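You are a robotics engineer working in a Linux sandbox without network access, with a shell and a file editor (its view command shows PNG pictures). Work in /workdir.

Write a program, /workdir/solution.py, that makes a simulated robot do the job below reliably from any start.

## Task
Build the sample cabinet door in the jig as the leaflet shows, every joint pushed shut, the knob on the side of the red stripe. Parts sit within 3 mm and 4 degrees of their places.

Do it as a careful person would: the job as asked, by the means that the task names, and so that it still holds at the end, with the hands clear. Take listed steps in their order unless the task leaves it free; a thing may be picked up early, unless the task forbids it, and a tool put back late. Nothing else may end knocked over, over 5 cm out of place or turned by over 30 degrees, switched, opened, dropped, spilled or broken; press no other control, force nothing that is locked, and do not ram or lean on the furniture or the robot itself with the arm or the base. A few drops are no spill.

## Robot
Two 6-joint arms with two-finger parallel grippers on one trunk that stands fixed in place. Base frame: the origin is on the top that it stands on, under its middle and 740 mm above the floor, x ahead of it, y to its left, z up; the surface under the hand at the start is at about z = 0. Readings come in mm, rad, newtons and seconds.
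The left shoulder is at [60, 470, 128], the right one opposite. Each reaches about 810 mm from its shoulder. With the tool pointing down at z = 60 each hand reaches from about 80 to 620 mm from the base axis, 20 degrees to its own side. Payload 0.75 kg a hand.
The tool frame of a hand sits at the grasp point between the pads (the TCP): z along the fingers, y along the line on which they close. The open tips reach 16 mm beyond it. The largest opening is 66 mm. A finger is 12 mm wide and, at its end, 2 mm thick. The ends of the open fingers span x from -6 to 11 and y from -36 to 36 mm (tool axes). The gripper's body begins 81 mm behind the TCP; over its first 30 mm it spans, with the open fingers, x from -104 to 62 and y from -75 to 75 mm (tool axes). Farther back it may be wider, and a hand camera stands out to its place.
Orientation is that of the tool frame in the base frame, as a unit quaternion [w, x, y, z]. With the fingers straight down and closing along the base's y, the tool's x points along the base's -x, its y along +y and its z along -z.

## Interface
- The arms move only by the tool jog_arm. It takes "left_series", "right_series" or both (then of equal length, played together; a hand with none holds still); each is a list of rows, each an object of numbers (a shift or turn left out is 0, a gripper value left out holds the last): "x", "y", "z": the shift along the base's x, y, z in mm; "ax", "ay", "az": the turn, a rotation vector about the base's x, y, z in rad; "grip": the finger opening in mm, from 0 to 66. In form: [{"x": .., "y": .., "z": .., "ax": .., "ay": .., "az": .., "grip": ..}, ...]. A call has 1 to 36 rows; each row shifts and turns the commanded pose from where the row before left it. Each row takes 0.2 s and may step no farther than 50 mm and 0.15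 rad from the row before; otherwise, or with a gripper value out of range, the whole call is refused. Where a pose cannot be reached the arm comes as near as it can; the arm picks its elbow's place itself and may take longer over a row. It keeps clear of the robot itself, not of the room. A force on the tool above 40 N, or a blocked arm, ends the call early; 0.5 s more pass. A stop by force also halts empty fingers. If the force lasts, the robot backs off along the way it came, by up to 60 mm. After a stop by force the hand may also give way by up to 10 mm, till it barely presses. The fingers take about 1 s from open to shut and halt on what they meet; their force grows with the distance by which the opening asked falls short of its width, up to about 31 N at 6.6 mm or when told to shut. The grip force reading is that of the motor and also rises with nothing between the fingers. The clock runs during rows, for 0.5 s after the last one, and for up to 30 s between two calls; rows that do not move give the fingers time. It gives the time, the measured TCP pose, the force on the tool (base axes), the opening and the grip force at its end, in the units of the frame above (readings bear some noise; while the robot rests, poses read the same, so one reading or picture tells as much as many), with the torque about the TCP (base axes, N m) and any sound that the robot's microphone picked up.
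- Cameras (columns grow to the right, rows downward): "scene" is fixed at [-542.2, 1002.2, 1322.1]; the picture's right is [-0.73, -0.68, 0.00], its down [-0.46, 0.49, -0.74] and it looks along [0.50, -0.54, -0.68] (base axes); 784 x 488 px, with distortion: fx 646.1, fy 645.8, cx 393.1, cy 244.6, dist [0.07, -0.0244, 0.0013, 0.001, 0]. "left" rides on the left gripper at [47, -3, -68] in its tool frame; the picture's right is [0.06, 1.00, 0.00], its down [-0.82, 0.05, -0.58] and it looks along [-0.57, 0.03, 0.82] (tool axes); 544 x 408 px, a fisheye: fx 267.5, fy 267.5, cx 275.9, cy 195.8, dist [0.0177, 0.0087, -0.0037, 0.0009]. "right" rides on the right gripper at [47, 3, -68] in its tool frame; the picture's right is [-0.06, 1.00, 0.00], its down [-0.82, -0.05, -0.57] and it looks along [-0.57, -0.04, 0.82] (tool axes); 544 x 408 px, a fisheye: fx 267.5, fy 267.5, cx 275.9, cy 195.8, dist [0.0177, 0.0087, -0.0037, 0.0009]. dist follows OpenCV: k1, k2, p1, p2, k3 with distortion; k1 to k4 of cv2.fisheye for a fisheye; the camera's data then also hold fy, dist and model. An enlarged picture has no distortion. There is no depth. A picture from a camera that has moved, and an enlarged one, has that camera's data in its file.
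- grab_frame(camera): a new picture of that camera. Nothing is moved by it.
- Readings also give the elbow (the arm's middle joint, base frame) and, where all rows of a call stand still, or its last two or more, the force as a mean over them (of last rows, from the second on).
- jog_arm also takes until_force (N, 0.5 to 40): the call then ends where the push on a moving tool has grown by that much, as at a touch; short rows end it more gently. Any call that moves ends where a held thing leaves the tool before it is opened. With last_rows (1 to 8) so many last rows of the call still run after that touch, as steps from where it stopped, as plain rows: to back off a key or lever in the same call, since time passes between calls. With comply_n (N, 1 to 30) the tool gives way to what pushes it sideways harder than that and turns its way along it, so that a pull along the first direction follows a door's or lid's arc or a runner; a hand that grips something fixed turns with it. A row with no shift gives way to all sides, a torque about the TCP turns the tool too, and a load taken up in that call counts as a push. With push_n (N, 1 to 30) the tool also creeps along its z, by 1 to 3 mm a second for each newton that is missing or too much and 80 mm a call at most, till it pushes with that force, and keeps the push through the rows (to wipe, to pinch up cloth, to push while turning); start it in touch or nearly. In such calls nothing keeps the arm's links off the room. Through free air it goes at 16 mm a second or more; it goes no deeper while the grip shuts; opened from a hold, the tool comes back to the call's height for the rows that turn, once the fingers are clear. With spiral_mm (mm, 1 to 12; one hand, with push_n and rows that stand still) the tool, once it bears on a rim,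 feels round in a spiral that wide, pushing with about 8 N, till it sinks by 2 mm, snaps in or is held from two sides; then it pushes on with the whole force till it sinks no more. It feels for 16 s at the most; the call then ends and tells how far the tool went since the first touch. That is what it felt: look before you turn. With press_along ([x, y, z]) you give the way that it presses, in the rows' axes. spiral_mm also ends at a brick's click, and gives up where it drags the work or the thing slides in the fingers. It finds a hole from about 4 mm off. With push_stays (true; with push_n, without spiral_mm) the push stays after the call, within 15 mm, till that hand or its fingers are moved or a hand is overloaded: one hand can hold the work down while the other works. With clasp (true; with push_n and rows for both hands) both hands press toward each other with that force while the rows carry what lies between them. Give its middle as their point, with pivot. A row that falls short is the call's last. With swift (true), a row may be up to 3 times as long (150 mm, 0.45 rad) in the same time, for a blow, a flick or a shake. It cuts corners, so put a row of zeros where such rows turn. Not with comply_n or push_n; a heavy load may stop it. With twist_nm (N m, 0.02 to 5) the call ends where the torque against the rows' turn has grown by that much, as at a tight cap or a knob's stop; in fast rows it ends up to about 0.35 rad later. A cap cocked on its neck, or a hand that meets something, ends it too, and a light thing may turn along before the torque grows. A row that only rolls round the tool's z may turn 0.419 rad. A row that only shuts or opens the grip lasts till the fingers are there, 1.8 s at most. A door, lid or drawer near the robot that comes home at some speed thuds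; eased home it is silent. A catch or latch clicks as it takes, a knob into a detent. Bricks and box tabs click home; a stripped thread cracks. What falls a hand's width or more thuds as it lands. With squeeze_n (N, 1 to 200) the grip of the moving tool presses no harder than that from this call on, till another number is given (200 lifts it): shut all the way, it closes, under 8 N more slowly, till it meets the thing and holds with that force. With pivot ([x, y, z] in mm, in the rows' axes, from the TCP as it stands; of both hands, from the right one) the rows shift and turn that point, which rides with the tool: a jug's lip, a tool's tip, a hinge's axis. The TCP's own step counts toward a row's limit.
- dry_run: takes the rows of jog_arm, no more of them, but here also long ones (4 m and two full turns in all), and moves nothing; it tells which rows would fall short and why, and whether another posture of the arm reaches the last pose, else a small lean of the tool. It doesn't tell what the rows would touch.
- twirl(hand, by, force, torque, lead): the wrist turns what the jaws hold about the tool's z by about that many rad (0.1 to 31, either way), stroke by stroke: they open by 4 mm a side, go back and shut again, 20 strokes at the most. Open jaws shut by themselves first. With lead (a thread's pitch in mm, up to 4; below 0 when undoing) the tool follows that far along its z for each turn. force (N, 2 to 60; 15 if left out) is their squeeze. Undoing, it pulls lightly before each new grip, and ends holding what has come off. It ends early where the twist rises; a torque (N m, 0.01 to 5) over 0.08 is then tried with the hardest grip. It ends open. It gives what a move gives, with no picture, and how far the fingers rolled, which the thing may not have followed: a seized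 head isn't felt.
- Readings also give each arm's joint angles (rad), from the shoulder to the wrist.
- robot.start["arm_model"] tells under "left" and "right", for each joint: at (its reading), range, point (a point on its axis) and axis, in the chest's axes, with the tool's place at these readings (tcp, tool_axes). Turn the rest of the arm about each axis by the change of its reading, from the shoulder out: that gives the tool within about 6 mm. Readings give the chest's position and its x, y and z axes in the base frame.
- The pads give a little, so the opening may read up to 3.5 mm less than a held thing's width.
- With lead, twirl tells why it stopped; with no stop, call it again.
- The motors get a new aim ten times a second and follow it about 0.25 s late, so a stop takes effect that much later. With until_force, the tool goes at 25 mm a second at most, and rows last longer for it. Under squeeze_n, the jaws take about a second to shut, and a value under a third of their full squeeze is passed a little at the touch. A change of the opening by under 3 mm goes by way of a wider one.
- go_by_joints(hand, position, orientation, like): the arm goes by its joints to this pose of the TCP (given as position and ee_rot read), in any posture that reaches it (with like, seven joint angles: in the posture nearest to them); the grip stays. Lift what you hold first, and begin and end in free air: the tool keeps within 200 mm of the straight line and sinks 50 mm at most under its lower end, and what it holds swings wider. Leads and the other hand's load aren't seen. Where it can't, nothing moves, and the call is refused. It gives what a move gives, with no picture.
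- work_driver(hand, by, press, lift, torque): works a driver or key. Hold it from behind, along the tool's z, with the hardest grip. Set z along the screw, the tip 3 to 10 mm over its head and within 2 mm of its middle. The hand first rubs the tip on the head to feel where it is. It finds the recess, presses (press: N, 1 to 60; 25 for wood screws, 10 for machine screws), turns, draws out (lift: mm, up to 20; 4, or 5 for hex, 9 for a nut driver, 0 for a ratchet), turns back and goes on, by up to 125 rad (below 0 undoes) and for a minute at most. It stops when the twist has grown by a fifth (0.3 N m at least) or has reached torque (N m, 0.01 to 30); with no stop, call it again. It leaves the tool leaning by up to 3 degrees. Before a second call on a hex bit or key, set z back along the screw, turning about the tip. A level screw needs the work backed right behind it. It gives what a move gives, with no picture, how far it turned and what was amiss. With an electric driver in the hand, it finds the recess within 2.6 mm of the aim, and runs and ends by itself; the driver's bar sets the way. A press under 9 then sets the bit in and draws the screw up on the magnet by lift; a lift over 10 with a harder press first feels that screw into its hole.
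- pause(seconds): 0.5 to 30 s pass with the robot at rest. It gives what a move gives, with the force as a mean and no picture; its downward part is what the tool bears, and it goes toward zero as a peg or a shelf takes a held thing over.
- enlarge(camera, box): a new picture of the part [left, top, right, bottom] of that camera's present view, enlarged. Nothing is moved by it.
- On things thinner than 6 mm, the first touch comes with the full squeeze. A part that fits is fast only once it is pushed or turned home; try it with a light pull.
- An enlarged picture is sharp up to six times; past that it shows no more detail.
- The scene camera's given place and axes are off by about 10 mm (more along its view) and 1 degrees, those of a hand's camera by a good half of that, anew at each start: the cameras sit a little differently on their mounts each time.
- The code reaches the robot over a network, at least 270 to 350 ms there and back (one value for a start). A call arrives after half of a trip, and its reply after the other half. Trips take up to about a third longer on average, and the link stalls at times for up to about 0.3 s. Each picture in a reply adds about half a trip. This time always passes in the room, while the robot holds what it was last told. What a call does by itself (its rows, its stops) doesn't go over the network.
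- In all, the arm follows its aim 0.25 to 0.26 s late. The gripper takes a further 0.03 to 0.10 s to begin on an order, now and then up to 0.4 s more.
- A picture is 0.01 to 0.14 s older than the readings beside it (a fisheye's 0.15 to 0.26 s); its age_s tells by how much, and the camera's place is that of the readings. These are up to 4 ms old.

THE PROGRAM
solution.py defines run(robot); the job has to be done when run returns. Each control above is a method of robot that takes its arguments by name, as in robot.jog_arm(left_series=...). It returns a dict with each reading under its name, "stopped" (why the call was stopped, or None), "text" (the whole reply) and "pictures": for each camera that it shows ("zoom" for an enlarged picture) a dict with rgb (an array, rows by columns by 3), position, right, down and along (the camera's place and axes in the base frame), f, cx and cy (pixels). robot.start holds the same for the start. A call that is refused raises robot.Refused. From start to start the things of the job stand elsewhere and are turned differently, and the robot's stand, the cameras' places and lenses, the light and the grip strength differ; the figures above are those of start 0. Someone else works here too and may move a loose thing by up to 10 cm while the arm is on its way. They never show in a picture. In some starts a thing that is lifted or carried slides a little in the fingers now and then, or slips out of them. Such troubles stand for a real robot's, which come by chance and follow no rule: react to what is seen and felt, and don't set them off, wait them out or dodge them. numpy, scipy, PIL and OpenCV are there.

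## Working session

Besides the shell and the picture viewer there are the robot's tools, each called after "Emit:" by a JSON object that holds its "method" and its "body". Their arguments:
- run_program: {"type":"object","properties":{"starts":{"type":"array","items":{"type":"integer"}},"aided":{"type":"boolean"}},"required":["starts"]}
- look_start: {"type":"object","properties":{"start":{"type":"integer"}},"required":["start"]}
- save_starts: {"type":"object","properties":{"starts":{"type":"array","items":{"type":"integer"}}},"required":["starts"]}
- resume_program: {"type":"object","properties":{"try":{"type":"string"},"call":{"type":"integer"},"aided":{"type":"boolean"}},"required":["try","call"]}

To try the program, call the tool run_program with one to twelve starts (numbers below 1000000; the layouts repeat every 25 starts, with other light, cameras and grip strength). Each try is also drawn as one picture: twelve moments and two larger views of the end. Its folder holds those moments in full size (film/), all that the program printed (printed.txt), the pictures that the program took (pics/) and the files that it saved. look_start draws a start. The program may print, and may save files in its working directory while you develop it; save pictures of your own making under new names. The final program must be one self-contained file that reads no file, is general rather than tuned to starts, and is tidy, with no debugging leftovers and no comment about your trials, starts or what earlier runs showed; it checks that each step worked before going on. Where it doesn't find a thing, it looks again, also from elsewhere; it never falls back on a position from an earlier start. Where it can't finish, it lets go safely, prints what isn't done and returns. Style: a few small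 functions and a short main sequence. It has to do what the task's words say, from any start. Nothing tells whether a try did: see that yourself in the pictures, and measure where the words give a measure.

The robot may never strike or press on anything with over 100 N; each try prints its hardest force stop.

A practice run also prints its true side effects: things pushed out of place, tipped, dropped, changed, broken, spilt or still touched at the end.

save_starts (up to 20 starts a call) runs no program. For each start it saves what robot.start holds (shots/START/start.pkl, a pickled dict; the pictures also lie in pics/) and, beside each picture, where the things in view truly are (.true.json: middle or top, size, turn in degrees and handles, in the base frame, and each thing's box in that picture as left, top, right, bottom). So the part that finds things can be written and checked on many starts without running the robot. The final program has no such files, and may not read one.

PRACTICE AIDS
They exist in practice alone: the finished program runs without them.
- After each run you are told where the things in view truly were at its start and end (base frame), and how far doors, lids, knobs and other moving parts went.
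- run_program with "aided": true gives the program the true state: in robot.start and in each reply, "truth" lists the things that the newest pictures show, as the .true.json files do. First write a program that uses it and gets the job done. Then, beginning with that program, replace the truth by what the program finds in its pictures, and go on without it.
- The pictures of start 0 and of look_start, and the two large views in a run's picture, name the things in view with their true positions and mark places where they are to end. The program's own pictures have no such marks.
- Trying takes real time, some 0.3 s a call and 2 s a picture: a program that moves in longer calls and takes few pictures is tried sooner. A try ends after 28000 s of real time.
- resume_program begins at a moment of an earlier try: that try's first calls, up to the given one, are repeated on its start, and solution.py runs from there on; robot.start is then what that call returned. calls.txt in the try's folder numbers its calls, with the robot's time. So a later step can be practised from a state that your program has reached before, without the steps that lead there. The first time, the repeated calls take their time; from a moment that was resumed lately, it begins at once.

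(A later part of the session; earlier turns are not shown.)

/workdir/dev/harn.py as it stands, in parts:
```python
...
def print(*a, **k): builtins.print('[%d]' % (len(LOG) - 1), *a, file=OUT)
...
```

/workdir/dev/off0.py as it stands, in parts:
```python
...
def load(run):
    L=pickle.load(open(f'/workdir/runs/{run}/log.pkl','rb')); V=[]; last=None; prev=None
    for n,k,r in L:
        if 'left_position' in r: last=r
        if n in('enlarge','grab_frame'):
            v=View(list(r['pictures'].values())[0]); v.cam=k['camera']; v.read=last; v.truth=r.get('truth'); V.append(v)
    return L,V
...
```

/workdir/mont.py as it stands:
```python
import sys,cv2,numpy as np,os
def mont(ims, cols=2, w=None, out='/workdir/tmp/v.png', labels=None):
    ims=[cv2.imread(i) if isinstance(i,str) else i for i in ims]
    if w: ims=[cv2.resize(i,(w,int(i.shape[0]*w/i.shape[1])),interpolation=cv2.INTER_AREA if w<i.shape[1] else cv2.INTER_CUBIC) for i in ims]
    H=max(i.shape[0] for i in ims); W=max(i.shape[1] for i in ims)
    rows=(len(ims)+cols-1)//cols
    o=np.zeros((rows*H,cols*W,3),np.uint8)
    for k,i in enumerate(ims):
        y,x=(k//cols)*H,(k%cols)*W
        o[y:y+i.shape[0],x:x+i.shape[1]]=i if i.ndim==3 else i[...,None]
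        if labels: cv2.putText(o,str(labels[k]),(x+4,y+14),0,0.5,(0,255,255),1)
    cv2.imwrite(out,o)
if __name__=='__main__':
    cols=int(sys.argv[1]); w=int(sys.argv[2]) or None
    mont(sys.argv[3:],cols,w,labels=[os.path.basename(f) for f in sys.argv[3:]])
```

```bash
cd /workdir && cat dev/lib.py dev/data.py dev/acc.py dev/show.py tmp/t49.py; ls tmp | tr '\n' ' '; ls runs | tr '\n' ' '
```

```text
import pickle,time,sys,glob,json,os
sys.path.insert(0,'/workdir')
for f in sorted(glob.glob('/workdir/src/*.py')): exec(compile(open(f).read(),f,'exec'))
from mont import mont
np.set_printoptions(precision=2,suppress=True,linewidth=200)
def loadlog(run):
    d=glob.glob(f'/workdir/runs/{run}*')[0]; L=pickle.load(open(d+'/log.pkl','rb')); F=sorted(glob.glob(d+'/pics/*zoom.png'),key=lambda f:int(os.path.basename(f).split('_')[0])); i=0
    for n,k,r in L:
        if n=='enlarge' and i<len(F): r['pictures']['zoom']['file']=F[i]; i+=1
    return L
def rgb(p):
    if p['rgb'] is None: p['rgb']=np.ascontiguousarray(cv2.imread(p['file'])[:,:,::-1])
    return p
def draw(v,bodies,scale=2,occ=None):
    im=cv2.resize((v.rgb[:,:,::-1]*(0.75+0.25/255*v.free[...,None])).astype(np.uint8),None,fx=scale,fy=scale,interpolation=cv2.INTER_CUBIC)
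    sol=np.vstack([b.planes for b in occ or bodies])
    for b in bodies:
        m=Marks(v,b,sol)
        for p,s in zip(m.pixels,m.spans):
            a,c=((p-s*.5+.5)*scale-.5)*16,((p+s*.5+.5)*scale-.5)*16
            cv2.line(im,a.astype(int),c.astype(int),(0,255,0),1,cv2.LINE_AA,4)
    return im
class Fake:
    def __init__(s,L): s.start=L[0][2]
def replay(L,arms):
    """yields (arm, other arm, box, picture, truth) with readings set"""
    for n,k,r in L[1:]:
        if 'left_position' in r:
            for a in arms.values(): a.read(r)
        if n=='enlarge': yield arms[k['camera']],arms['left' if k['camera']=='right' else 'right'],k['box'],rgb(r['pictures']['zoom']),r.get('truth')
SURV=sorted(os.path.basename(d) for d in glob.glob('/workdir/runs/009*')+glob.glob('/workdir/runs/010*'))
def survey_views(run):
    L=loadlog(run); arms={h:Arm(Fake(L),h) for h in SIDES}; F={h:[] for h in SIDES}; arms['left'].other=arms['right']; arms['right'].other=arms['left']; V=[]; T={}
    for a,o,b,p,t in replay(L,arms):
        for x in t or []: T[(x['name'],round(x['centre'][0]/8),round(x['centre'][1]/8))]=x
        v=View(a,p)
        if b[0]==130:
            v.pose=a.eye; F[a.side]+=[(v,Body('f',f.shape,inv(a.tool())@f.pose)) for f in a.fingers()]
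            if len(F[a.side])==4:
                a.eye=pickle.load(open(f'/workdir/tmp/eye_{run}.pkl','rb'))[a.side]
        else:
            v.wide=b[0]==95; V.append(v)
    return arms,V,list(T.values())
def truth_bodies(T):
    B=[]
    for x in T:
        n=x['name']; P=shift(*x['centre'])@turn(Z,np.radians(x['yaw']))
        if n=='plain stile': B.append(Body(n,PLAIN_STILE,P))
        if n=='knob stile': B.append(Body(n,KNOB_STILE,P@shift(y=9.5)))
        if n.endswith('rail') and x['tilt']==90 and x['centre'][2]<12: P[2,3]=9.5; B.append(Body(n,RAIL,P@turn(X,PI/2)))
        if n=='rail holder': P[2,3]=0; B.append(Body(n,RAIL_HOLDER,P@turn(Z,PI/2)))
        if n=='panel holder': P[2,3]=0; B.append(Body(n,PANEL_HOLDER,P))
        if n=='door panel': B.append(Body(n,PANEL,P))
    return B
def calibrated(run):
    arms,V,T=survey_views(run); A=list(arms.values()); E,p=pickle.load(open(f'/workdir/tmp/cal_{run}.pkl','rb'))
    for a,e in zip(A,E): a.error=e
    for v in V: v.pose=v.arm.tool(v.q)@v.arm.eye
    return A,V,T,p
def nearest(T,b):
    c=[x for x in T if b.name.split()[-1] in x['name'].split()[-1] and (b.name in x['name'])]
    if not c: return None,999
    p=carry(b.pose,(b.shape.corners.min(0)+b.shape.corners.max(0))/2)
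    x=min(c,key=lambda x:norm(p-x['centre'])); return x,norm(p-x['centre'])
def sketch(bodies,hl=None,extra=(),title=''):
    im=np.full((720,1200,3),255,np.uint8); f=lambda p:np.int32(np.c_[650-p[:,1],680-p[:,0]])
    for b in sorted(bodies,key=lambda b:b.corners[:,2].max()):
        for s in b.shape.solids:
            h=cv2.convexHull(f(carry(b.pose,s))); cv2.fillConvexPoly(im,h,(150,150,255) if b is hl else (220,220,220)); cv2.polylines(im,[h],True,(0,0,0),1)
    for s in list(STAND_BALLS[[0,-1,-4]])+list(extra): cv2.circle(im,f(s[None])[0],int(s[3]),(255,0,0),1)
    cv2.putText(im,title,(10,40),0,1.2,(0,0,0),2)
    return im
def rundir(run): return sorted(glob.glob(f'/workdir/runs/{run}'))[-1]
def load_fits(run):
    d=rundir(run); VS,FS=pickle.load(open(d+'/fits.pkl','rb')); L=pickle.load(open(d+'/log.pkl','rb'))
    F=sorted(glob.glob(d+'/pics/*zoom.png'),key=lambda f:int(os.path.basename(f).split('_')[0])); N=[i for i,l in enumerate(L) if l[0]=='enlarge']
    for i,f in zip(N,F[len(F)-len(N):]):
        if i in VS: VS[i]['file']=f
    return VS,FS,L
def revive(VS,F,when='after'):
    T=[]
    for t,P in zip(F['things'],F[when]):
        if isinstance(t,tuple): T.append(Body(t[0],eval(t[1]),P))
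        else:
            v=View.__new__(View); d=VS[t]; v.f,v.middle,v.pose,v.n,v.side=d['f'],d['middle'],P,t,d['side']; v.free=cv2.imdecode(d['free'],0); v.rgb=np.ascontiguousarray(cv2.imread(d['file'])[:,:,::-1]); T.append(v)
    return T,[(T[a],T[b]) for a,b in F['pairs']],[Slack([T[m] for m in ms],p,s) for ms,p,s in F['slacks']],[t for t in T if isinstance(t,Body)]
def label(im,s): cv2.putText(im,s,(4,16),0,.55,(0,255,255),1,cv2.LINE_AA); return im
def restore(run,call,robot=None):
    class Up(pickle.Unpickler):
        def persistent_load(s,p): return robot if p[0]=='robot' else eval(p[1])
    return Up(open('%s/ck_%d.pkl'%(rundir(run),call),'rb')).load()
def scatter(sets,title='',size=260,lim=None):
    im=np.full((size,size,3),255,np.uint8); A=np.hstack([np.array(s,float) for s in sets])
    lo,hi=(np.percentile(A,.5,axis=1),np.percentile(A,99.5,axis=1)) if lim is None else np.array(lim,float).T; pad=(hi-lo)*.05+1e-9; lo=lo-pad; hi=hi+pad
    f=lambda x,y:(int((x-lo[0])/(hi[0]-lo[0])*size),int(size-(y-lo[1])/(hi[1]-lo[1])*size))
    cv2.line(im,f(0,lo[1]),f(0,hi[1]),(190,190,190)); cv2.line(im,f(lo[0],0),f(hi[0],0),(190,190,190))
    for s,c in zip(sets,[(255,0,0),(0,0,255),(0,160,0),(0,140,200),(160,0,160),(0,0,0)]*9):
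        for x,y in zip(*s):
            if np.isfinite(x+y) and abs(x)+abs(y)<1e6: cv2.circle(im,f(x,y),1,c,-1)
    cv2.putText(im,title,(3,12),0,.4,(0,0,0)); cv2.putText(im,'x %.3g..%.3g y %.3g..%.3g'%(lo[0],hi[0],lo[1],hi[1]),(3,size-4),0,.38,(0,0,0)); cv2.rectangle(im,(0,0),(size-1,size-1),(0,0,0))
    return im

def rebuild(run,upto=None):
    """calibrated cell, wide views and later views of a run's first survey, and the truth at the start"""
    L=loadlog(run); VS,FS=pickle.load(open(rundir(run)+'/fits.pkl','rb')); cell=Cell(Fake(L)); arms={a.side:a for a in cell.arms}; wide=[]; later=[]; T={}
    for F in FS:
        if len(F['things'])>1 and isinstance(F['things'][1],tuple) and F['things'][1][0]=='finger': arms[VS[F['things'][0]]['side']].eye=F['after'][0]
    for i,(n,k,r) in enumerate(L[:upto]):
        for x in r.get('truth') or []: T.setdefault((x['name'],round(x['centre'][0]/8),round(x['centre'][1]/8)),x) if len(wide)<17 and not later else 0
        if i and 'left_position' in r:
            for a in cell.arms: a.read(r)
        if n=='enlarge' and k['box']!=list(FINGER_BOX):
            if len(wide)==16 and upto is None: break
            v=View(arms[k['camera']],rgb(r['pictures']['zoom'])); v.n=i; (wide if len(wide)<16 else later).append(v)
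    pts=calibrate(cell.arms,wide)
    for v in later: v.pose=v.arm.tool(v.q)@v.arm.eye
    return cell,wide,later,pts,list(T.values())
# cache of survey data: tmp/sv_RUN.pkl = (arms, wide views, matches, truth)
exec(open('/workdir/dev/lib.py').read())
cv2.setNumThreads(1)
RUNS=sorted(os.path.basename(d) for d in glob.glob('/workdir/runs/009*')+glob.glob('/workdir/runs/01[05]*'))
def make(run):
    L=loadlog(run); cell=Cell(Fake(L)); arms={a.side:a for a in cell.arms}; P={s:[] for s in SIDES}; V=[]; T={}
    for i,(n,k,r) in enumerate(L[:70]):
        if len(V)==16: break
        for x in r.get('truth') or []: T.setdefault((x['name'],round(x['centre'][0]/8),round(x['centre'][1]/8)),x)
        if i and 'left_position' in r:
            for a in cell.arms: a.read(r)
        if n=='enlarge':
            a=arms[k['camera']]; v=View(a,rgb(r['pictures']['zoom'])); v.n=i
            if k['box'][0]==130:
                v.pose,v.free=a.eye,v.bare; P[a.side]+=[(v,Body('f',f.shape,inv(a.tool())@f.pose)) for f in a.fingers()]
                if len(P[a.side])==4:
                    sh=agreement(fit(P[a.side],[loose(list({v for v,b in P[a.side]}),a.eye,[7,7,15],.008)],attempts=24)[0]); a.eye=v.pose
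                    if sh<.58: print(run,a.side,'eye',sh)
            elif k['box'][0]==95: V.append(v)
    for a in cell.arms: a.robot=None; a.lens=dict(a.lens)
    M=matches(V); pickle.dump(([a.__dict__|{'other':None} for a in cell.arms],[v.__dict__|{'arm':v.arm.side} for v in V],M,list(T.values())),open(f'/workdir/tmp/sv_{run}.pkl','wb'))
def cached(run):
    A,VD,M,T=pickle.load(open(f'/workdir/tmp/sv_{run}.pkl','rb')); cell=Cell.__new__(Cell); cell.arms=[]; V=[]
    for d in A: a=Arm.__new__(Arm); a.__dict__=d; cell.arms.append(a)
    cell.arms[0].other,cell.arms[1].other=cell.arms[::-1]; cell.bodies,cell.door,cell.loose=[],[],[]; cell.unseen=Body('unseen',UNSEEN,shift(y=800))
    for d in VD: v=View.__new__(View); v.__dict__=d; v.arm=cell.arms[v.arm=='right']; V.append(v)
    return cell,V,M,T
# acc.py RUN... : error of measure() fits against truth, in the jig frame
exec(open('/workdir/dev/lib.py').read())
def true_jig(J):
    x,y=J[:2,3]; yaw=np.arctan2(J[1,0],J[0,0])
    return shift(round((x-10)/50)*50+10,round((y+20)/50)*50-20)@turn(Z,np.sign(yaw)*PI/2)
def truth_at(L,call,name,near):
    c=[t for t in L[call][2].get('truth') or [] if name.split()[-1] in t['name'].split()[-1] and name in t['name']]
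    return min(c,key=lambda t:norm(near-t['centre'])) if c else None
def centre(b): return carry(b.pose,(b.shape.corners.min(0)+b.shape.corners.max(0))/2+([0,-.5,0] if b.shape is KNOB_STILE else 0))
def errors(L,F,T):
    jig=[b for b in T if isinstance(b,Body) and b.shape is JIG][0]; part=T[F['slacks'][-1][0][0]]; JT=true_jig(jig.pose)
    t=truth_at(L,F['call'],part.name,centre(part))
    if t is None: return part,None,None
    true=carry(inv(JT),np.array(t['centre'],float)); return part,carry(inv(jig.pose),centre(part))-true,true
if __name__=='__main__':
  for run in sys.argv[1:]:
    VS,FS,L=load_fits(run); first=True
    for F in FS:
        if len(F['slacks'])<3: continue
        T=[Body(t[0],eval(t[1]),P) if isinstance(t,tuple) else None for t,P in zip(F['things'],F['after'])]
        T0=[Body(t[0],eval(t[1]),P) if isinstance(t,tuple) else None for t,P in zip(F['things'],F['before'])]
        jig=[b for b in T if b and b.shape is JIG][0]
        if first: print(run,'jig err',(step_between(true_jig(jig.pose),jig.pose)*[1,1,1,57,57,57]).round(1)); first=False
        part,e,true=errors(L,F,T); e0=errors(L,F,T0)[1]
        if e is not None: print(F['call'],part.name[:9].ljust(9),len(F['slacks']),'true',true.round(),'prior err',e0.round(1),'fit err',e.round(1))
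# show.py RUN cols width call[r|b] ...   (r: raw, b: before)
exec(open('/workdir/dev/lib.py').read())
VS,FS,L=load_fits(sys.argv[1]); ims=[]; w=int(sys.argv[3])
for a in sys.argv[4:]:
    c=int(a.rstrip('rb')); Fs=[F for F in FS if F['call']==c]
    if not Fs: ims.append(label(cv2.imread(VS[c]['file']),a)); continue
    T,P,S,B=revive(VS,Fs[-1],'before' if a[-1]=='b' else 'after')
    for v in dict.fromkeys(v for v,b in P):
        ims.append(label(draw(v,[] if a[-1]=='r' else [b for u,b in P if u is v],w/544,B),f'{v.n} {v.side[0]}'))
mont(ims,int(sys.argv[2]),w)
exec(open('/workdir/dev/data.py').read())
def flexes(side,q):
    u,f,T=arm_links(side,q); w=T[:3,3]-WRIST_TO_TCP*T[:3,2]; m=T[:3,3]-100*T[:3,2]; r=f@turn(Z,q[3]); mid=(2*w+m)/3
    lv=lambda p,o,ax:-np.cross(ax,p-o)[2]
    return np.array([0,lv(mid,u[:3,3],u[:3,1])/400,lv(mid,f[:3,3],f[:3,1])/300,lv(m,w,f[:3,2])/100,lv(m,w,r[:3,1])/100,0])
def vpose(v,e): return shift(*e[6:9])@forward(v.arm.side,v.q+e[:6]+v.fl*np.r_[0,e[15:],0])@to_pose(e[9:15])@v.arm.eye
def bundle(cell,V,B,flex,free,f0=np.zeros(4)):
    SG=np.r_[ARM_SIGMA,np.full(4,flex)]; n=len(SG); bs=np.array([free,free,1e-3,1e-4,1e-4,.01]); P0=[b.pose for b in B]; e0=np.r_[np.zeros(15),f0]
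    x=np.r_[np.concatenate([np.r_[a.error/ARM_SIGMA,0,0,0,0] for a in cell.arms]),np.zeros(6*len(B))]
    for v in V: v.fl=flexes(v.arm.side,v.q)
    def setx():
        for v in V: k=cell.arms.index(v.arm); v.pose=vpose(v,e0+x[k*n:k*n+n]*SG)
        for i,b in enumerate(B): b.pose=stepped(P0[i],x[2*n+6*i:][:6]*bs)
    sol=np.vstack([b.planes for b in B])
    for stride in (3,3,2,2,1,1,1):
        setx(); cols=[]; found=[]
        for v in V:
            k=cell.arms.index(v.arm); e=e0+x[k*n:k*n+n]*SG; J=np.array([step_between(v.pose,vpose(v,e+d*SG/1000))*1000 for d in np.eye(n)]).T
            for i,b in enumerate(B):
                m=Marks(v,b,sol)
                if len(m.points)>3:
                    R=np.zeros((len(m.points),len(x))); R[:,k*n:k*n+n]=-m.rates(shift(*v.pose[:3,3]))@J; R[:,2*n+6*i:2*n+6*i+6]=m.rates(shift(*b.pose[:3,3]))*bs
                    cols.append((R/stride,m.weights,*m.profiles(stride))); found.append(m)
        C=list(map(np.concatenate,zip(*cols))); mv,sup=align(*C,x,1); x=x+mv
    setx(); return e0+x[:2*n].reshape(2,n)*SG,sup@C[1]/C[1].sum()
def judge(cell,V,T):
    B=truth_bodies(T); B=[b for b in B if b.shape in (PLAIN_STILE,KNOB_STILE,RAIL,PANEL)]; E=[]; S=[]
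    for b in B:
        t=b.pose; S.append(agreement(refit(b,V,B,5,0.02,2)[0])); E.append(step_between(t,b.pose)*[1,1,1,57,57,57])
    E,S=np.array(E),np.array(S); m=np.median(E,0)
    return 'z %4.1f zs %.1f xys %.1f tilt %4.1f %4.1f sh %.2f %.2f'%(m[2],np.sort(abs(E[:,2]-m[2]))[-2],np.sort(norm(E[:,:2]-m[:2],axis=1))[-2],m[3],m[4],S.mean(),S.min())
def scene(T):
    B=truth_bodies(T); h=[b for b in B if b.shape is RAIL_HOLDER][0].pose; B=[b for b in B if b.shape in (PLAIN_STILE,KNOB_STILE,RAIL,PANEL)]
    return B+[Body('jig',JIG,shift(round((h[0,3]-25)/50)*50+10,round((h[1,3]-270)/50)*50-20)@turn(Z,PI/2))]
if __name__=='__main__':
  for run in RUNS[int(sys.argv[1])::2]:
    cell,V,M,T=cached(run); matches=lambda v:M; calibrate(cell.arms,V); out=run[9:].ljust(3)
    for flex in (1e-6,.02):
        e,s=bundle(cell,V,scene(T),flex,4); out+='| %.3f '%s+judge(cell,V,T)
    print(out,(e[:,15:]*1000).round().astype(int).tolist(),flush=True)
006_start2.pkl 006_start27.pkl T2.pkl a.py a.txt b.txt cal_009_start50.pkl cal_009_start51.pkl cal_009_start52.pkl cal_009_start53.pkl cal_009_start54.pkl cal_009_start55.pkl cal_009_start56.pkl cal_009_start57.pkl cal_009_start58.pkl cal_009_start59.pkl cal_009_start60.pkl cal_009_start61.pkl cal_010_start62.pkl cal_010_start63.pkl cal_010_start64.pkl cal_010_start66.pkl cal_010_start68.pkl cal_010_start69.pkl cal_010_start70.pkl cal_010_start71.pkl cal_010_start72.pkl cal_010_start73.pkl cal_010_start74.pkl eye_009_start50.pkl eye_009_start51.pkl eye_009_start52.pkl eye_009_start53.pkl eye_009_start54.pkl eye_009_start55.pkl eye_009_start56.pkl eye_009_start57.pkl eye_009_start58.pkl eye_009_start59.pkl eye_009_start60.pkl eye_009_start61.pkl eye_010_start62.pkl eye_010_start63.pkl eye_010_start64.pkl eye_010_start66.pkl eye_010_start68.pkl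 eye_010_start69.pkl eye_010_start70.pkl eye_010_start71.pkl eye_010_start72.pkl eye_010_start73.pkl eye_010_start74.pkl found_009_start50.pkl found_009_start51.pkl found_009_start52.pkl found_009_start53.pkl found_009_start54.pkl found_009_start55.pkl found_009_start56.pkl found_009_start57.pkl found_009_start58.pkl found_009_start59.pkl found_009_start60.pkl found_009_start61.pkl found_010_start62.pkl found_010_start63.pkl found_010_start64.pkl found_010_start66.pkl found_010_start68.pkl found_010_start69.pkl found_010_start70.pkl found_010_start71.pkl found_010_start72.pkl found_010_start73.pkl found_010_start74.pkl o1 o2 sc0.png sc12.png sc18.png sc24.png sc6.png src_v1 sv_009_start50.pkl sv_009_start51.pkl sv_009_start52.pkl sv_009_start53.pkl sv_009_start54.pkl sv_009_start55.pkl sv_009_start56.pkl sv_009_start57.pkl sv_009_start58.pkl sv_009_start59.pkl sv_009_start60.pkl sv_009_start61.pkl sv_010_start62.pkl sv_010_start63.pkl sv_010_start64.pkl sv_010_start66.pkl sv_010_start68.pkl sv_010_start69.pkl sv_010_start70.pkl sv_010_start71.pkl sv_010_start72.pkl sv_010_start73.pkl sv_010_start74.pkl sv_015_start13.pkl sv_015_start22.pkl sv_015_start3.pkl sv_015_start9.pkl t1.py t10.py t11.py t12.py t13.py t14.py t15.py t16.py t17.py t18.py t19.py t2.py t3.py t30.py t31.py t32.py t33.py t34.py t35.py t36.py t37.py t38.py t39.py t4.py t40.py t41.py t42.py t43.py t44.py t45.py t46.py t47.py t48.py t49.py t5.py t6.py t7.py t8.py t9.py v.png v1.png v2.png x_009_start50.pkl x_009_start51.pkl x_009_start52.pkl x_009_start53.pkl x_009_start54.pkl x_009_start55.pkl x_009_start56.pkl x_009_start57.pkl x_009_start58.pkl x_009_start59.pkl x_009_start60.pkl x_009_start61.pkl x_010_start62.pkl x_010_start63.pkl x_010_start64.pkl x_010_start66.pkl x_010_start68.pkl x_010_start69.pkl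 x_010_start70.pkl x_010_start71.pkl x_010_start72.pkl x_010_start73.pkl x_010_start74.pkl 003_start10 004_start2 005_start2 006_start2 006_start27 007_start2 008_start25 009_start50 009_start51 009_start52 009_start53 009_start54 009_start55 009_start56 009_start57 009_start58 009_start59 009_start60 009_start61 010_start62 010_start63 010_start64 010_start66 010_start68 010_start69 010_start70 010_start71 010_start72 010_start73 010_start74 011_start13 011_start22 011_start9 012_start13 012_start22 012_start9 013_start22 014_start22 015_start13 015_start22 015_start3 015_start9 
```

```bash
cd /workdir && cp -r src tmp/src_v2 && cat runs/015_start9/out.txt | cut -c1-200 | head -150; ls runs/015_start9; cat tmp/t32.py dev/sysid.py
```

```text
[47]    search jig 0.66 [312.  29.  -1.]
[47]    search stile 0.75 [ 159. -124.   19.]
[47]    search stile 0.73 [464. -88.  20.]
[47]    search rail 0.7 [ 39. 151.   9.]
[47]    search rail 0.7 [476. 431.   9.]
[47]    search rail 0.7 [605. 490.   9.]
[47]    search panel 0.65 [ 322. -252.   71.]
[47]    search panel 0.62 [ 231. -255.   70.]
[47]    search rail holder 0.69 [328. 321.  -1.]
[55] stiles [[[0.15, 1.22, 0.02, -0.04], [0.33, 0.33, 0.33, 0.33]], [[0.04, -0.23, 0.01, 0.01], [0.33, 0.33, 0.33, 0.33]]]
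[70] rails [[1.02, 0.14], [1.79, 1.54], [1.07, 0.2]]
[70] CK advance 70
[75]   sight plain stile 0.74 [-1.   0.6 -2.2 -0.4  0.4  0.1]
[79]   sight plain stile 0.73 [-0.1 -0.1 -0.2  0.2  0.   0. ]
[90]   grip right 19 18.3 [ 0.11 -0.22  0.31  0.01  0.01 -0.  ] [0. 0. 9.] [ 0.  0. -1.]
[92] CK plain stile 92
[102]   measure 0.73 [np.float64(0.57)] [ 4.2 -0.5  6.1 -0.9 -1.6  0. ] [ 3.5 -0.7 44.6 -0.9 -1.2 -0.2]
[112]   measure 0.73 [np.float64(0.58)] [-0.2 -1.6  3.5  0.  -0.2 -0.1] [-0.1 -1.9 45.7  0.1 -0.5  0.1]
[121]   measure 0.7 [np.float64(0.56)] [-1.9  1.5 -4.2 -0.6  0.4  0.5] [-2.   1.3 36.1 -0.3  0.3  0.7]
[131]   measure 0.7 [np.float64(0.58)] [ 0.3 -3.  -1.4  0.3  0.2 -0.8] [ 0.1 -3.  37.4  0.1  0.4 -0.8]
[138]   lowered [ 1.1 -0.7  1.3 -0.1 -0.4 -0.1] [10. 20.  6.]
[140]   pressed [ 0.5 -0.5  1.7 -0.1 -0.3 -0.1] [ -9. -16.  -5.]
[153]   measure 0.76 [np.float64(0.47)] [ 0.7  0.2 -0.3  1.  -0.   0.3] [ 0.7  0.2 -0.3  1.  -0.   0.3]
[153] CK advance 153
[157]   sight end rail 0.71 [1.3 0.  2.2 0.2 0.1 0.4]
[162]   sight end rail 0.74 [ 0.1  0.8 -0.1 -0.   0.  -0. ]
[173]   grip left 40 38.9 [ 0.74 -0.53  0.59 -0.   -0.   -0.  ] [0. 0. 0.] [-0.   -0.97 -0.26]
[178]   sight end rail 0.68 [-0.3 -1.1  2.2  0.3 -1.5 -0.1]
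[181]   sight end rail 0.69 [-0.3  0.4 -0.1 -0.4 -0.2 -0.1]
[204]   grip right 19 17.9 [-0.3   4.05 -0.68  0.    0.   -0.  ] [  0.   0. -15.] [0. 0. 1.]
[209] CK end rail 209
[220]   measure 0.68 [np.float64(0.55), np.float64(0.61)] [ 1.6  1.4 -4.7 -0.7  2.6 -0.1] [  2.2   1.9 -37.9  -0.6   2.5  -0.1]
[229]   measure 0.7 [np.float64(0.55), np.float64(0.66)] [ 0.7  0.2 -1.3 -0.  -0.2 -0.1] [  1.    0.6 -39.4  -0.2   0.1  -0.4]
[241]   lowered [-0.5  0.7 -0.5 -0.2  0.7 -0.1] [ 4.  5. 19.]
[243]   pressed [-0.6 -0.  -0.5 -0.4  1.1 -0.1] [6. 9. 7.]
[254]   measure 0.7 [np.float64(0.52), np.float64(0.56)] [ 0.8  0.5 -0.1  0.7  0.1 -0.2] [ 0.8  0.5 -0.1  0.7  0.1 -0.2]
[254] CK advance 254
[256]   sight end rail 0.75 [ 0.7  0.9  1.1  0.2 -0.2 -0.3]
[260]   sight end rail 0.74 [-0.2  0.   0.   0.3 -0.   0.1]
[271]   grip left 40 38.9 [ 0.48  0.23 -0.1  -0.    0.   -0.01] [0. 0. 0.] [-0. -1. -0.]
[276]   sight end rail 0.69 [-0.2  0.5 -3.9 -0.3 -0.5  0. ]
[280]   sight end rail 0.64 [-0.5  0.2 -0.3 -0.1  0.1  0.1]
[293]   grip right 19 18.2 [-0.85 -2.09 -0.72 -0.01 -0.    0.  ] [ 0.  0. 46.] [-0.71  0.   -0.71]
[298] CK end rail 298
[308]   measure 0.66 [np.float64(0.58), np.float64(0.67), np.float64(0.74)] [ 2.5 -0.2  5.3 -0.2  1.2 -0.3] [ 2.  -1.2 42.1 -0.6  1.3  0.1]
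[318]   measure 0.72 [np.float64(0.56), np.float64(0.69), np.float64(0.74)] [-0.  -0.8  0.2  0.4 -0.2  0.3] [-0.2 -2.  36.1 -0.  -0.3  0.1]
[326]   lowered [-2.   1.6 16.5 -0.2  0.7 -0.2] [11. 20.  9.]
[338]   measure 0.72 [np.float64(0.57), np.float64(0.66), np.float64(0.71)] [-2.2  2.9  4.   0.2 -0.  -0.5] [-2.3  3.1 37.6  0.1 -0.2 -0.5]
[348]   measure 0.66 [np.float64(0.56), np.float64(0.68), np.float64(0.74)] [-0.1  0.   1.7  0.4  0.1 -0. ] [-0.6 -0.7 37.1  0.2  0.   0.2]
[359]   lowered [ 1.2 -0.6 -4.6  0.   0.6  0.2] [ 9. 16.  2.]
[361]   pressed [ 2.7 -1.6 -6.4  0.2  1.3  0.4] [11. 20.  3.]
[372]   measure 0.71 [np.float64(0.52), np.float64(0.65), np.float64(0.74)] [ 2.3 -0.3  0.3 -0.2  0.2  0.1] [ 2.3 -0.3  0.3 -0.2  0.2  0.1]
[372] CK advance 372
[374]   sight middle rail 0.75 [-0.6  0.3 -1.2 -0.7  0.2 -0.4]
[379]   sight middle rail 0.69 [-0.   0.1 -0.7 -0.1 -0.  -0.1]
[390]   grip left 40 39.0 [-0.34 -0.18  0.41  0.   -0.   -0.  ] [0. 0. 0.] [-0. -1. -0.]
[394]   sight middle rail 0.65 [-0.4  1.5 -1.1  1.  -0.2  0.7]
[398]   sight middle rail 0.67 [-0.2 -0.4 -0.4  0.   0.1  0.2]
[421]   grip right 19 18.0 [-0.38  2.76 -0.74  0.    0.   -0.01] [ 0.  0. 15.] [ 0.26  0.   -0.97]
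[426] CK middle rail 426
[436]   measure 0.68 [np.float64(0.57), np.float64(0.68), np.float64(0.73), np.float64(0.53)] [ 1.2 -0.1  5.5 -0.1 -0.5 -1.2] [ 1.6  0.5 42.5 -0.1 -0.7 -0.8]
[446]   measure 0.67 [np.float64(0.58), np.float64(0.68), np.float64(0.73), np.float64(0.66)] [-1.6  0.9  0.2 -0.7  0.2  1.1] [-1.7  0.4 38.7 -1.  -0.1  1. ]
[456]   measure 0.68 [np.float64(0.59), np.float64(0.69), np.float64(0.73), np.float64(0.68)] [ 1.4 -2.1 -1.2  0.2 -0.4 -0.1] [ 0.8 -2.5 33.   0.  -0.3  0.2]
[467]   measure 0.68 [np.float64(0.59), np.float64(0.68), np.float64(0.73), np.float64(0.69)] [-0.9 -1.1 -1.   0.2  0.  -0.2] [-0.4 -0.8 33.3  0.2  0.1 -0.1]
[477]   lowered [ 0.7  0.2 -1.6  0.  -0.2  0.3] [ 8. 12. 14.]
[479]   pressed [-0.   0.5 -1.6  0.  -0.8  0.8] [5. 9. 4.]
[490]   measure 0.68 [np.float64(0.55), np.float64(0.66), np.float64(0.7), np.float64(0.68)] [-0.4 -0.3  0.2  0.6 -0.1  0.7] [-0.4 -0.3  0.2  0.6 -0.1  0.7]
[490] CK advance 490
[493]   sight panel 0.76 [-0.2 -0.3 -1.  -0.7  0.3 -0.3]
[496]   sight panel 0.74 [ 0.2  0.  -0.2 -0.   0.1  0. ]
[509]   grip right 6 5.0 [ 0.82 -0.72 -0.25  0.   -0.    0.  ] [ 0.  0. 48.] [ 0.5   0.   -0.87]
[511] CK panel 511
[521]   measure 0.74 [np.float64(0.65), np.float64(0.67), np.float64(0.72), np.float64(0.39), np.float64(0.64)] [-3.1  2.9  5.  -0.5 -1.1  0.2] [ -3.2   0.3 167.5  -0.7  -1.3  -0. ]
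[531]   measure 0.76 [np.float64(0.63), np.float64(0.65), np.float64(0.71), np.float64(0.5), np.float64(0.63)] [0.4 0.3 0.3 0.2 0.  0.2] [  0.8  -2.2 163.3   0.1   0.1   0.4]
[574]   lowered [-3.8  3.2  0.5 -0.1 -0.1 -0.7] [1. 3. 6.]
[576]   pressed [-5.6  6.8  1.8 -0.9 -0.7 -1.5] [11. 14.  2.]
[587]   measure 0.47 [np.float64(0.56), np.float64(0.65), np.float64(0.68), np.float64(0.64), np.float64(0.69)] [ 0.  -0.  -0.8  0.   0.1 -0. ] [ 0.  -0.  -0.8  0.   0.1 -0. ]
[587]   measure 0.47 [np.float64(0.56), np.float64(0.65), np.float64(0.68), np.float64(0.64), np.float64(0.7)] [ 0.3  0.3 -1.1 -0.   0.4 -0. ] [ 0.3  0.3 -1.1 -0.   0.4 -0. ]
[587] CK advance 587
[590]   sight panel 0.76 [-0.4  1.2 -1.6  0.6 -0.4 -0. ]
[593]   sight panel 0.73 [ 0.4  0.1  0.5 -0.1  0.1  0. ]
[618]   grip right 6 4.9 [-0.13  0.   -0.35  0.   -0.   -0.  ] [0. 0. 0.] [-0.26  0.   -0.97]
[622]   sight panel 0.67 [ 1.3 -1.5  1.9 -0.7 -0.1 -0.4]
[626]   sight panel 0.73 [-0.1 -0.6  0.5  0.3  0.   0.1]
[639]   grip left 6 5.2 [ 0.09  0.33 -0.25 -0.01  0.01  0.  ] [  0.   0. -48.] [-0.26  0.    0.97]
[644] CK panel 644
[655]   measure 0.73 [np.float64(0.64), np.float64(0.69), np.float64(0.65), np.float64(0.68), np.float64(0.6), np.float64(0.53)] [-3.  -2.4 -1.7 -0.7 -0.  -0.1] [  -2.     0.4 -162.4   -0.9    0.2   -
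[664]   measure 0.65 [np.float64(0.58), np.float64(0.68), np.float64(0.66), np.float64(0.69), np.float64(0.63), np.float64(0.59)] [ 0.1  0.   0.8 -0.1  0.2 -0.3] [  -0.     2.5 -164.5   -0.3   -0.2   
[707]   lowered [ 1.1 -2.7 -1.7  0.1 -0.3 -0.1] [ 5. -4. 14.]
[709]   pressed [ 1.3 -4.8 -1.8  0.2 -0.6 -0.2] [  8. -11.   1.]
[720]   measure 0.5 [np.float64(0.5), np.float64(0.68), np.float64(0.54), np.float64(0.63), np.float64(0.65), np.float64(0.62)] [-0.  -0.   1.4  0.   0.1 -0. ] [-0.  -0.   1.4  0.   0.1 -0. ]
[720] CK advance 720
[723]   sight knob stile 0.69 [-2.7 -1.   1.7  0.3 -0.  -0.1]
[727]   sight knob stile 0.74 [-0.3 -0.1  0.6 -0.2  0.1  0.1]
[739]   grip left 19 18.5 [ 0.   -0.35  0.36  0.    0.   -0.  ] [0. 0. 9.] [ 0.26  0.   -0.97]
[741] CK knob stile 741
[752]   measure 0.74 [np.float64(0.61), np.float64(0.67), np.float64(0.64), np.float64(0.65), np.float64(0.64), np.float64(0.55), np.float64(0.53)] [ 3.9 -1.5  1.2  0.7  0.1 -0.2] [ 4.  -1.5 36.5  0.8
[761]   measure 0.71 [np.float64(0.6), np.float64(0.66), np.float64(0.62), np.float64(0.66), np.float64(0.61), np.float64(0.53), np.float64(0.57)] [-0.6 -1.5  2.  -0.1 -0.3 -0.1] [-0.9 -0.9 40.4 -0.  
[771]   measure 0.72 [np.float64(0.56), np.float64(0.65), np.float64(0.66), np.float64(0.68), np.float64(0.63), np.float64(0.55), np.float64(0.53)] [ 1.3  0.6  1.5  0.5 -0.2  0.3] [ 0.6  1.1 38.8  0.6
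[780]   measure 0.72 [np.float64(0.59), np.float64(0.65), np.float64(0.66), np.float64(0.65), np.float64(0.59), np.float64(0.56), np.float64(0.54)] [-0.1  0.9 -2.3 -0.6  0.3 -0. ] [ 0.4  1.1 34.4 -0.8
[791]   lowered [ 0.1 -0.1  1.9 -0.1 -0.3  0. ] [ 11. -16.  10.]
[793]   pressed [-0.1 -0.4  1.9 -0.1 -0.5 -0. ] [ 2. -2.  0.]
[803]   measure 0.71 [np.float64(0.54), np.float64(0.59), np.float64(0.68), np.float64(0.68), np.float64(0.56), 0.0, 0.0] [-0.4 -0.  -0.3 -0.1 -0.  -0. ] [-0.4 -0.  -0.3 -0.1 -0.  -0. ]
[804] END sim 1707.4 cpu 55 MB 378 pics 190
calls.txt
ck_153.pkl
ck_209.pkl
ck_254.pkl
ck_298.pkl
ck_372.pkl
ck_426.pkl
ck_490.pkl
ck_511.pkl
ck_587.pkl
ck_644.pkl
ck_70.pkl
ck_720.pkl
ck_741.pkl
ck_92.pkl
film.png
fits.pkl
log.pkl
out.txt
printed.txt
solution.py
import pickle,sys,numpy as np
L=pickle.load(open(f'runs/{sys.argv[1]}/log.pkl','rb')); s=sys.argv[2]
for i in range(int(sys.argv[3]),int(sys.argv[4])):
    n,a,r=L[i]
    if n=='jog_arm':
        rows=a.get(s+'_series'); d=np.round([sum(x.get(k,0) for x in rows) for k in 'xyz'],1) if rows else ''
        print(i,r['time_s'],r[s+'_position'],r[s+'_force'],len(rows or []) or '',d)
exec(open('/workdir/dev/lib.py').read())
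def history(run,side):
    """per call: time, q, aims (rows), wrench, opening"""
    L=pickle.load(open(rundir(run)+'/log.pkl','rb')); q=read_joints(side,L[0][2]); P=forward(side,q); H=[]; t=0; aim=q
    for i,(n,a,r) in enumerate(L):
        if n!='jog_arm': continue
        rows=a.get(side+'_series') or []; aims=[aim]
        for row in rows:
            P=stepped(P,np.array([row.get(k,0) for k in ROW_KEYS])); aims.append(inverse(side,P))
        q1=read_joints(side,r)
        H.append(dict(i=i,t0=t,t1=r['time_s'],q0=q,q1=q1,aims=np.array(aims),W=np.r_[r[side+'_force'],np.array(r[side+'_moment'])*1000],op=r[side+'_opening'],stop=r['stopped'],grip=any('grip' in x for x in rows)))
        t,q,aim=r['time_s'],q1,aims[-1]
        if r['stopped'] and side in r['stopped']: P=forward(side,q); aim=q
    return H
def jac(side,q):
    T=forward(side,q); return np.array([step_between(T,forward(side,q+d))/1e-5 for d in 1e-5*np.eye(6)]).T
```

View /workdir/start0/pics/000_scene.png

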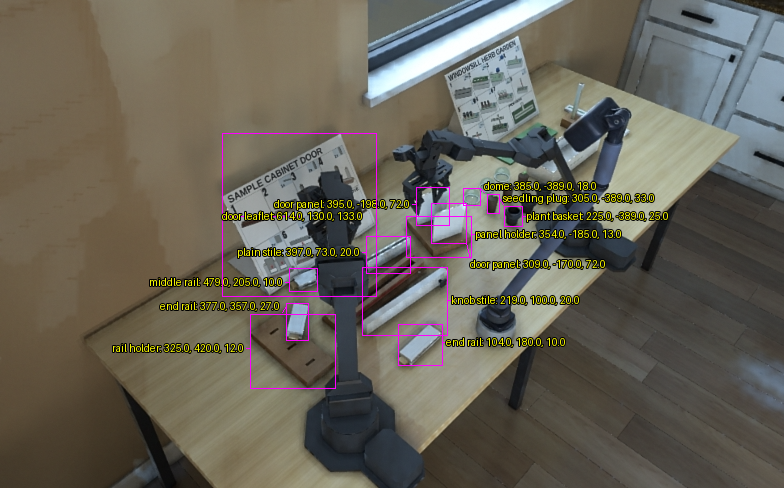

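```bash
cd /workdir && python dev/acc.py 015_start9 015_start3 2>&1 | cut -c1-140 | head -70; python - <<'E'
import pickle
for r in ('015_start9','015_start3'):
    L=pickle.load(open(f'runs/{r}/log.pkl','rb'))
    T=[l[2].get('truth') for l in L if l[2].get('truth')]
    for t in T[-1]: print({k:v for k,v in t.items() if k in('name','centre','yaw','tilt')})
    print(L[100][0],L[100][2]['text'][:900] )
E
```

```text
015_start9 jig err [ 1.9 -1.3  0.1  0.2 -0.8 -0. ]
102 plain sti 4 true [-1.  1. 80.] prior err [ 1.8 -0.9 -9.5] fit err [-2.5 -0.3 -3.4]
112 plain sti 4 true [ 2.  2. 77.] prior err [-2.2 -1.7 -2.9] fit err [-1.9 -0.1  0.7]
121 plain sti 4 true [ 3. -1. 67.] prior err [-2.9  1.3  5.3] fit err [-1.  -0.3  1.1]
131 plain sti 4 true [ 1.  2. 68.] prior err [-0.7 -2.   2.7] fit err [-1.1  1.   1.4]
153 plain sti 3 true [ 0.  0. 32.] prior err [0. 0. 0.] fit err [-0.7 -0.2 -0.3]
220 end rail  4 true [128.   0. 150.] prior err [ 1.4  0.5 -4.8] fit err [-0.2  1.9 -0.1]
229 end rail  4 true [129.  -1. 150.] prior err [0.7 1.4 0.1] fit err [0.  1.6 1.4]
254 end rail  3 true [130.   0. 112.] prior err [-0.  0. -0.] fit err [-0.8  0.5  0.1]
308 end rail  4 true [-128.   -4.  155.] prior err [-2.5  2.9 -6.2] fit err [ 0.   2.8 -0.9]
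318 end rail  4 true [-131.   -3.  147.] prior err [0.9 1.8 0.9] fit err [0.8 1.  1.1]
338 end rail  4 true [-130.    1.  150.] prior err [-0.1 -0.8 -4.4] fit err [-2.3  2.1 -0.4]
348 end rail  4 true [-129.   -2.  157.] prior err [-1.4  1.3 -9.7] fit err [-1.6  1.3 -7.9]
372 end rail  3 true [-130.   -1.  112.] prior err [0. 1. 0.] fit err [2.3 0.7 0.3]
436 middle ra 4 true [  0.  -3. 155.] prior err [-0.5  2.5 -6. ] fit err [-1.6  2.5 -0.5]
446 middle ra 4 true [  2.  -1. 150.] prior err [-1.8  1.5  0.6] fit err [-0.3  0.6  0.7]
456 middle ra 4 true [  0.   2. 144.] prior err [ 0.7 -1.6  2.2] fit err [-0.8  0.5  1. ]
467 middle ra 4 true [  1.   0. 147.] prior err [-1.5 -0.3 -0.7] fit err [-0.6  0.8 -1.7]
490 middle ra 3 true [  1.  -1. 112.] prior err [-1.  1. -0.] fit err [-0.6  1.3  0.2]
521 panel     4 true [ 69.  -1. 279.] prior err [-3.8  3.6 -4.4] fit err [-0.8  0.7  0.5]
531 panel     4 true [ 64.   2. 274.] prior err [0.6 0.5 1. ] fit err [0.2 0.2 1.3]
587 panel     3 true [ 66.   0. 112.] prior err [-1.  0. -0.] fit err [-1.   0.  -0.8]
587 panel     3 true [ 66.   0. 112.] prior err [-1.  0. -0.] fit err [-1.3 -0.3 -1.1]
655 panel     4 true [-62.  -1. 274.] prior err [-4.   3.8 -1.3] fit err [-1.   1.4  0.4]
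664 panel     4 true [-64.   2. 274.] prior err [-0.9  0.5  3.3] fit err [-1.   0.5  2.5]
720 panel     3 true [-66.  -1. 112.] prior err [1. 1. 0.] fit err [ 1.   1.  -1.4]
752 knob stil 4 true [  5. -12. 228.] prior err [-4.9  2.4 -0.7] fit err [-1.1  1.   0.4]
761 knob stil 4 true [ -1. -11. 234.] prior err [ 0.6  2.1 -3.6] fit err [-0.   0.6 -1.5]
771 knob stil 4 true [  2. -10. 231.] prior err [-2.6  1.  -1.8] fit err [-1.3  1.6 -0.3]
780 knob stil 4 true [  0. -10. 224.] prior err [0.5 0.8 4.7] fit err [0.3 1.6 2.6]
803 knob stil 3 true [  0. -10. 192.] prior err [0.  0.5 0. ] fit err [-0.4  0.5 -0.3]
015_start3 jig err [ 5.2 -4.5 -0.6  0.  -1.  -0.3]
190 plain sti 4 true [ 3.  1. 75.] prior err [-2.8 -0.3 -5. ] fit err [-4.1  1.6 -0.2]
200 plain sti 4 true [ 2.  0. 77.] prior err [-2.5  1.  -5.1] fit err [ 0.6 -1.7 -2.5]
211 plain sti 4 true [-2.  4. 79.] prior err [ 1.  -2.5 -5.2] fit err [-2.1  0.3 -0.1]
222 plain sti 4 true [ 1.  0. 79.] prior err [-1.5  0.2 -4.2] fit err [-1.7  1.2  1.3]
244 plain sti 3 true [ 0.  0. 32.] prior err [ 0.  0. -0.] fit err [-2.1  0.4  0.1]
309 end rail  4 true [133.  -3. 143.] prior err [-1.9  3.8  3.8] fit err [-1.5  1.6  1. ]
321 end rail  4 true [131.   2. 151.] prior err [-0.6 -1.2 -5.9] fit err [-0.1  1.2 -0. ]
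331 end rail  4 true [129.  -2. 147.] prior err [-0.5  3.2  0.9] fit err [0.  2.1 0.9]
355 end rail  3 true [130.   0. 112.] prior err [0. 0. 0.] fit err [-1.8  1.1  0.4]
389 end rail  4 true [-127.    1.  154.] prior err [-2.5  0.3 -5.5] fit err [-1.7  2.1 -5. ]
400 end rail  4 true [-126.   -2.  159.] prior err [ -3.7   2.6 -10.4] fit err [ -0.3   2.  -11.9]
410 end rail  4 true [-131.   -1.  160.] prior err [  1.1   1.7 -12.2] fit err [ -0.3   2.7 -11.2]
410 end rail  4 true [-131.   -1.  160.] prior err [  1.1   1.7 -12.2] fit err [0.4 1.5 0.1]
419 end rail  4 true [-133.    0.  146.] prior err [2.2 0.4 3.5] fit err [1.  2.  2.2]
444 end rail  3 true [-131.    0.  112.] prior err [1. 0. 0.] fit err [0.8 0.7 0. ]
510 middle ra 4 true [ -1.  -1. 153.] prior err [-0.3  2.6 -4.5] fit err [1.3 1.2 0.3]
520 middle ra 4 true [ -4.   0. 149.] prior err [2.5 0.8 0.3] fit err [1.9 0.6 0.7]
544 middle ra 3 true [  0.   0. 112.] prior err [0. 0. 0.] fit err [0.5 0.2 0.2]
576 panel     4 true [ 63.  -4. 274.] prior err [2.8 6.1 0.9] fit err [1.  1.2 0.3]
586 panel     4 true [ 64.   4. 275.] prior err [ 1.4  0.2 -0.4] fit err [ 0.6 -0.3  0.8]
608 panel     4 true [ 64.   3. 272.] prior err [ 1.6 -0.4  0.7] fit err [ 0.9 -0.3  0.9]
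629 panel     4 true [ 64.   5. 275.] prior err [ 0.3 -1.3 -0.5] fit err [ 1.3 -0.2 -0.3]
639 panel     4 true [ 66.   3. 277.] prior err [-0.4  0.6 -1.9] fit err [ 0.2  0.1 -0.4]
663 panel     4 true [ 65.   4. 274.] prior err [-0.1 -1.2  0.6] fit err [ 0.9 -0.6  1. ]
720 panel     3 true [ 67.   0. 112.] prior err [-2.  0. -0.] fit err [-1.5 -0.  -0.2]
791 panel     4 true [-64.   0. 275.] prior err [-2.6  2.6 -0.1] fit err [-0.8  0.9  0.1]
801 panel     4 true [-64.   3. 275.] prior err [-2.3  0.8 -0.1] fit err [-2.1  0.8  0.4]
824 panel     4 true [-62.   3. 277.] prior err [-1.6  0.1 -1.5] fit err [-1.1  1.2 -0.2]
834 panel     4 true [-66.   0. 276.] prior err [ 0.3  2.3 -1.6] fit err [ 0.   2.7 -1.2]
890 panel     3 true [-65.   0. 112.] prior err [ 0.  0. -0.] fit err [-0.   0.  -0.4]
922 knob stil 4 true [  4. -12. 227.] prior err [-4.4  3.2 -0.7] fit err [ 0.5  0.3 -0.2]
931 knob stil 4 true [ -2.  -9. 228.] prior err [0.8 0.  0.3] fit err [ 0.9 -0.1  0.9]
954 knob stil 3 true [  0. -10. 192.] prior err [ 0.   0.5 -0. ] fit err [-0.3  0.8  0.1]
{'name': 'plain stile', 'centre': [310.0, 30.0, 32.0], 'yaw': -90.0, 'tilt': 0}
{'name': 'knob stile', 'centre': [300.0, 30.0, 192.0], 'yaw': -90.0, 'tilt': 0}
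{'name': 'end rail', 'centre': [309.0, -100.0, 112.0], 'yaw': 90.0, 'tilt': 180}
{'name': 'end rail', 'centre': [309.0, 160.0, 112.0], 'yaw': -90.0, 'tilt': 0}
{'name': 'middle rail', 'centre': [309.0, 30.0, 112.0], 'yaw': -90.0, 'tilt': 180}
{'name': 'door panel', 'centre': [309.0, 96.0, 112.0], 'yaw': -90.0, 'tilt': 180}
{'name': 'door panel', 'centre': [309.0, -36.0, 112.0], 'yaw': -90.0, 'tilt': 0}
{'name': 'seedling plug', 'centre': [305.0, -489.0, 33.0], 'yaw': 10.0, 'tilt': 0}
{'name': 'plant basket', 'centre': [225.0, -489.0, 25.0], 'yaw': -90.0, 'tilt': 0}
{'name': 'rail holder', 'centre': [325.0, 320.0, 12.0], 'yaw': -90.0, 'tilt': 0}
{'name': 'dome', 'centre': [385.0, -489.0, 18.0], 'yaw': 180.0, 'tilt': 0}
{'name': 'seedling plug', 'centre': [305.0, -572.0, 33.0], 'yaw': -40.0, 'tilt': 0}
{'name': 'panel holder', 'centre': [276.0, -254.0, 13.0], 'yaw': -87.0, 'tilt': 0}
{'name': 'plant basket', 'centre': [225.0, -572.0, 25.0], 'yaw': -90.0, 'tilt': 0}
{'name': 'dome', 'centre': [385.0, -572.0, 18.0], 'yaw': 180.0, 'tilt': 0}
{'name': 'seedling plug', 'centre': [305.0, -655.0, 33.0], 'yaw': -90.0, 'tilt': 0}
enlarge 1.22 times; it has an f, cx and cy of its own
{'name': 'plain stile', 'centre': [310.0, -20.0, 32.0], 'yaw': 90.0, 'tilt': 0}
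{'name': 'knob stile', 'centre': [300.0, -20.0, 192.0], 'yaw': -90.0, 'tilt': 0}
{'name': 'end rail', 'centre': [310.0, 110.0, 112.0], 'yaw': -90.0, 'tilt': 180}
{'name': 'end rail', 'centre': [310.0, -150.0, 112.0], 'yaw': 90.0, 'tilt': 0}
{'name': 'middle rail', 'centre': [310.0, -20.0, 112.0], 'yaw': 90.0, 'tilt': 0}
{'name': 'door panel', 'centre': [310.0, -85.0, 112.0], 'yaw': -90.0, 'tilt': 0}
{'name': 'door panel', 'centre': [310.0, 45.0, 112.0], 'yaw': 90.0, 'tilt': 180}
{'name': 'seedling plug', 'centre': [305.0, -539.0, 33.0], 'yaw': 10.0, 'tilt': 0}
{'name': 'plant basket', 'centre': [225.0, -539.0, 25.0], 'yaw': -90.0, 'tilt': 0}
{'name': 'dome', 'centre': [385.0, -539.0, 18.0], 'yaw': 180.0, 'tilt': 0}
{'name': 'panel holder', 'centre': [219.0, -278.0, 13.0], 'yaw': -127.0, 'tilt': 0}
{'name': 'rail holder', 'centre': [325.0, 270.0, 12.0], 'yaw': -90.0, 'tilt': 0}
{'name': 'seedling plug', 'centre': [305.0, -622.0, 33.0], 'yaw': -40.0, 'tilt': 0}
{'name': 'plant basket', 'centre': [225.0, -622.0, 25.0], 'yaw': -90.0, 'tilt': 0}
{'name': 'dome', 'centre': [385.0, -622.0, 18.0], 'yaw': 180.0, 'tilt': 0}
jog_arm time_s: 251.6
left_position: [216.3, 22.6, 282.4]
left_ee_rot: [0.031, 0.726, -0.347, 0.592]
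left_force: [-0.1, -5.4, -1.8]
left_moment: [0.02, 0.07, -0.05]
left_opening: 23.3
left_finger_force: 20.9
left_joint angles: [1.602, 0.031, 0.0, 1.826, -1.382, 1.054, -1.801]
left_elbow: [58.6, 397.8, 427.5]
right_position: [249.9, -76.1, 379.0]
right_ee_rot: [0.205, -0.372, 0.781, 0.458]
right_force: [1.7, 0.8, 7.0]
right_moment: [-0.31, 0.1, 0.25]
right_opening: 28.8
right_finger_force: 0.0
right_joint angles: [0.85, -0.206, 0.0, 1.628, 0.787, 0.979, -0.236]
right_elbow: [58.2, -473.7, 430.2]
right joints allow a turn about the tool's z of: [3.316, -2.793]
chest position: [0.1, -0.1, 128.1]
chest axes: [[1.0, 0.0, 0.0], [0.0, 1.0, 0.0], [0.0, 0.0, 1.0]]
```

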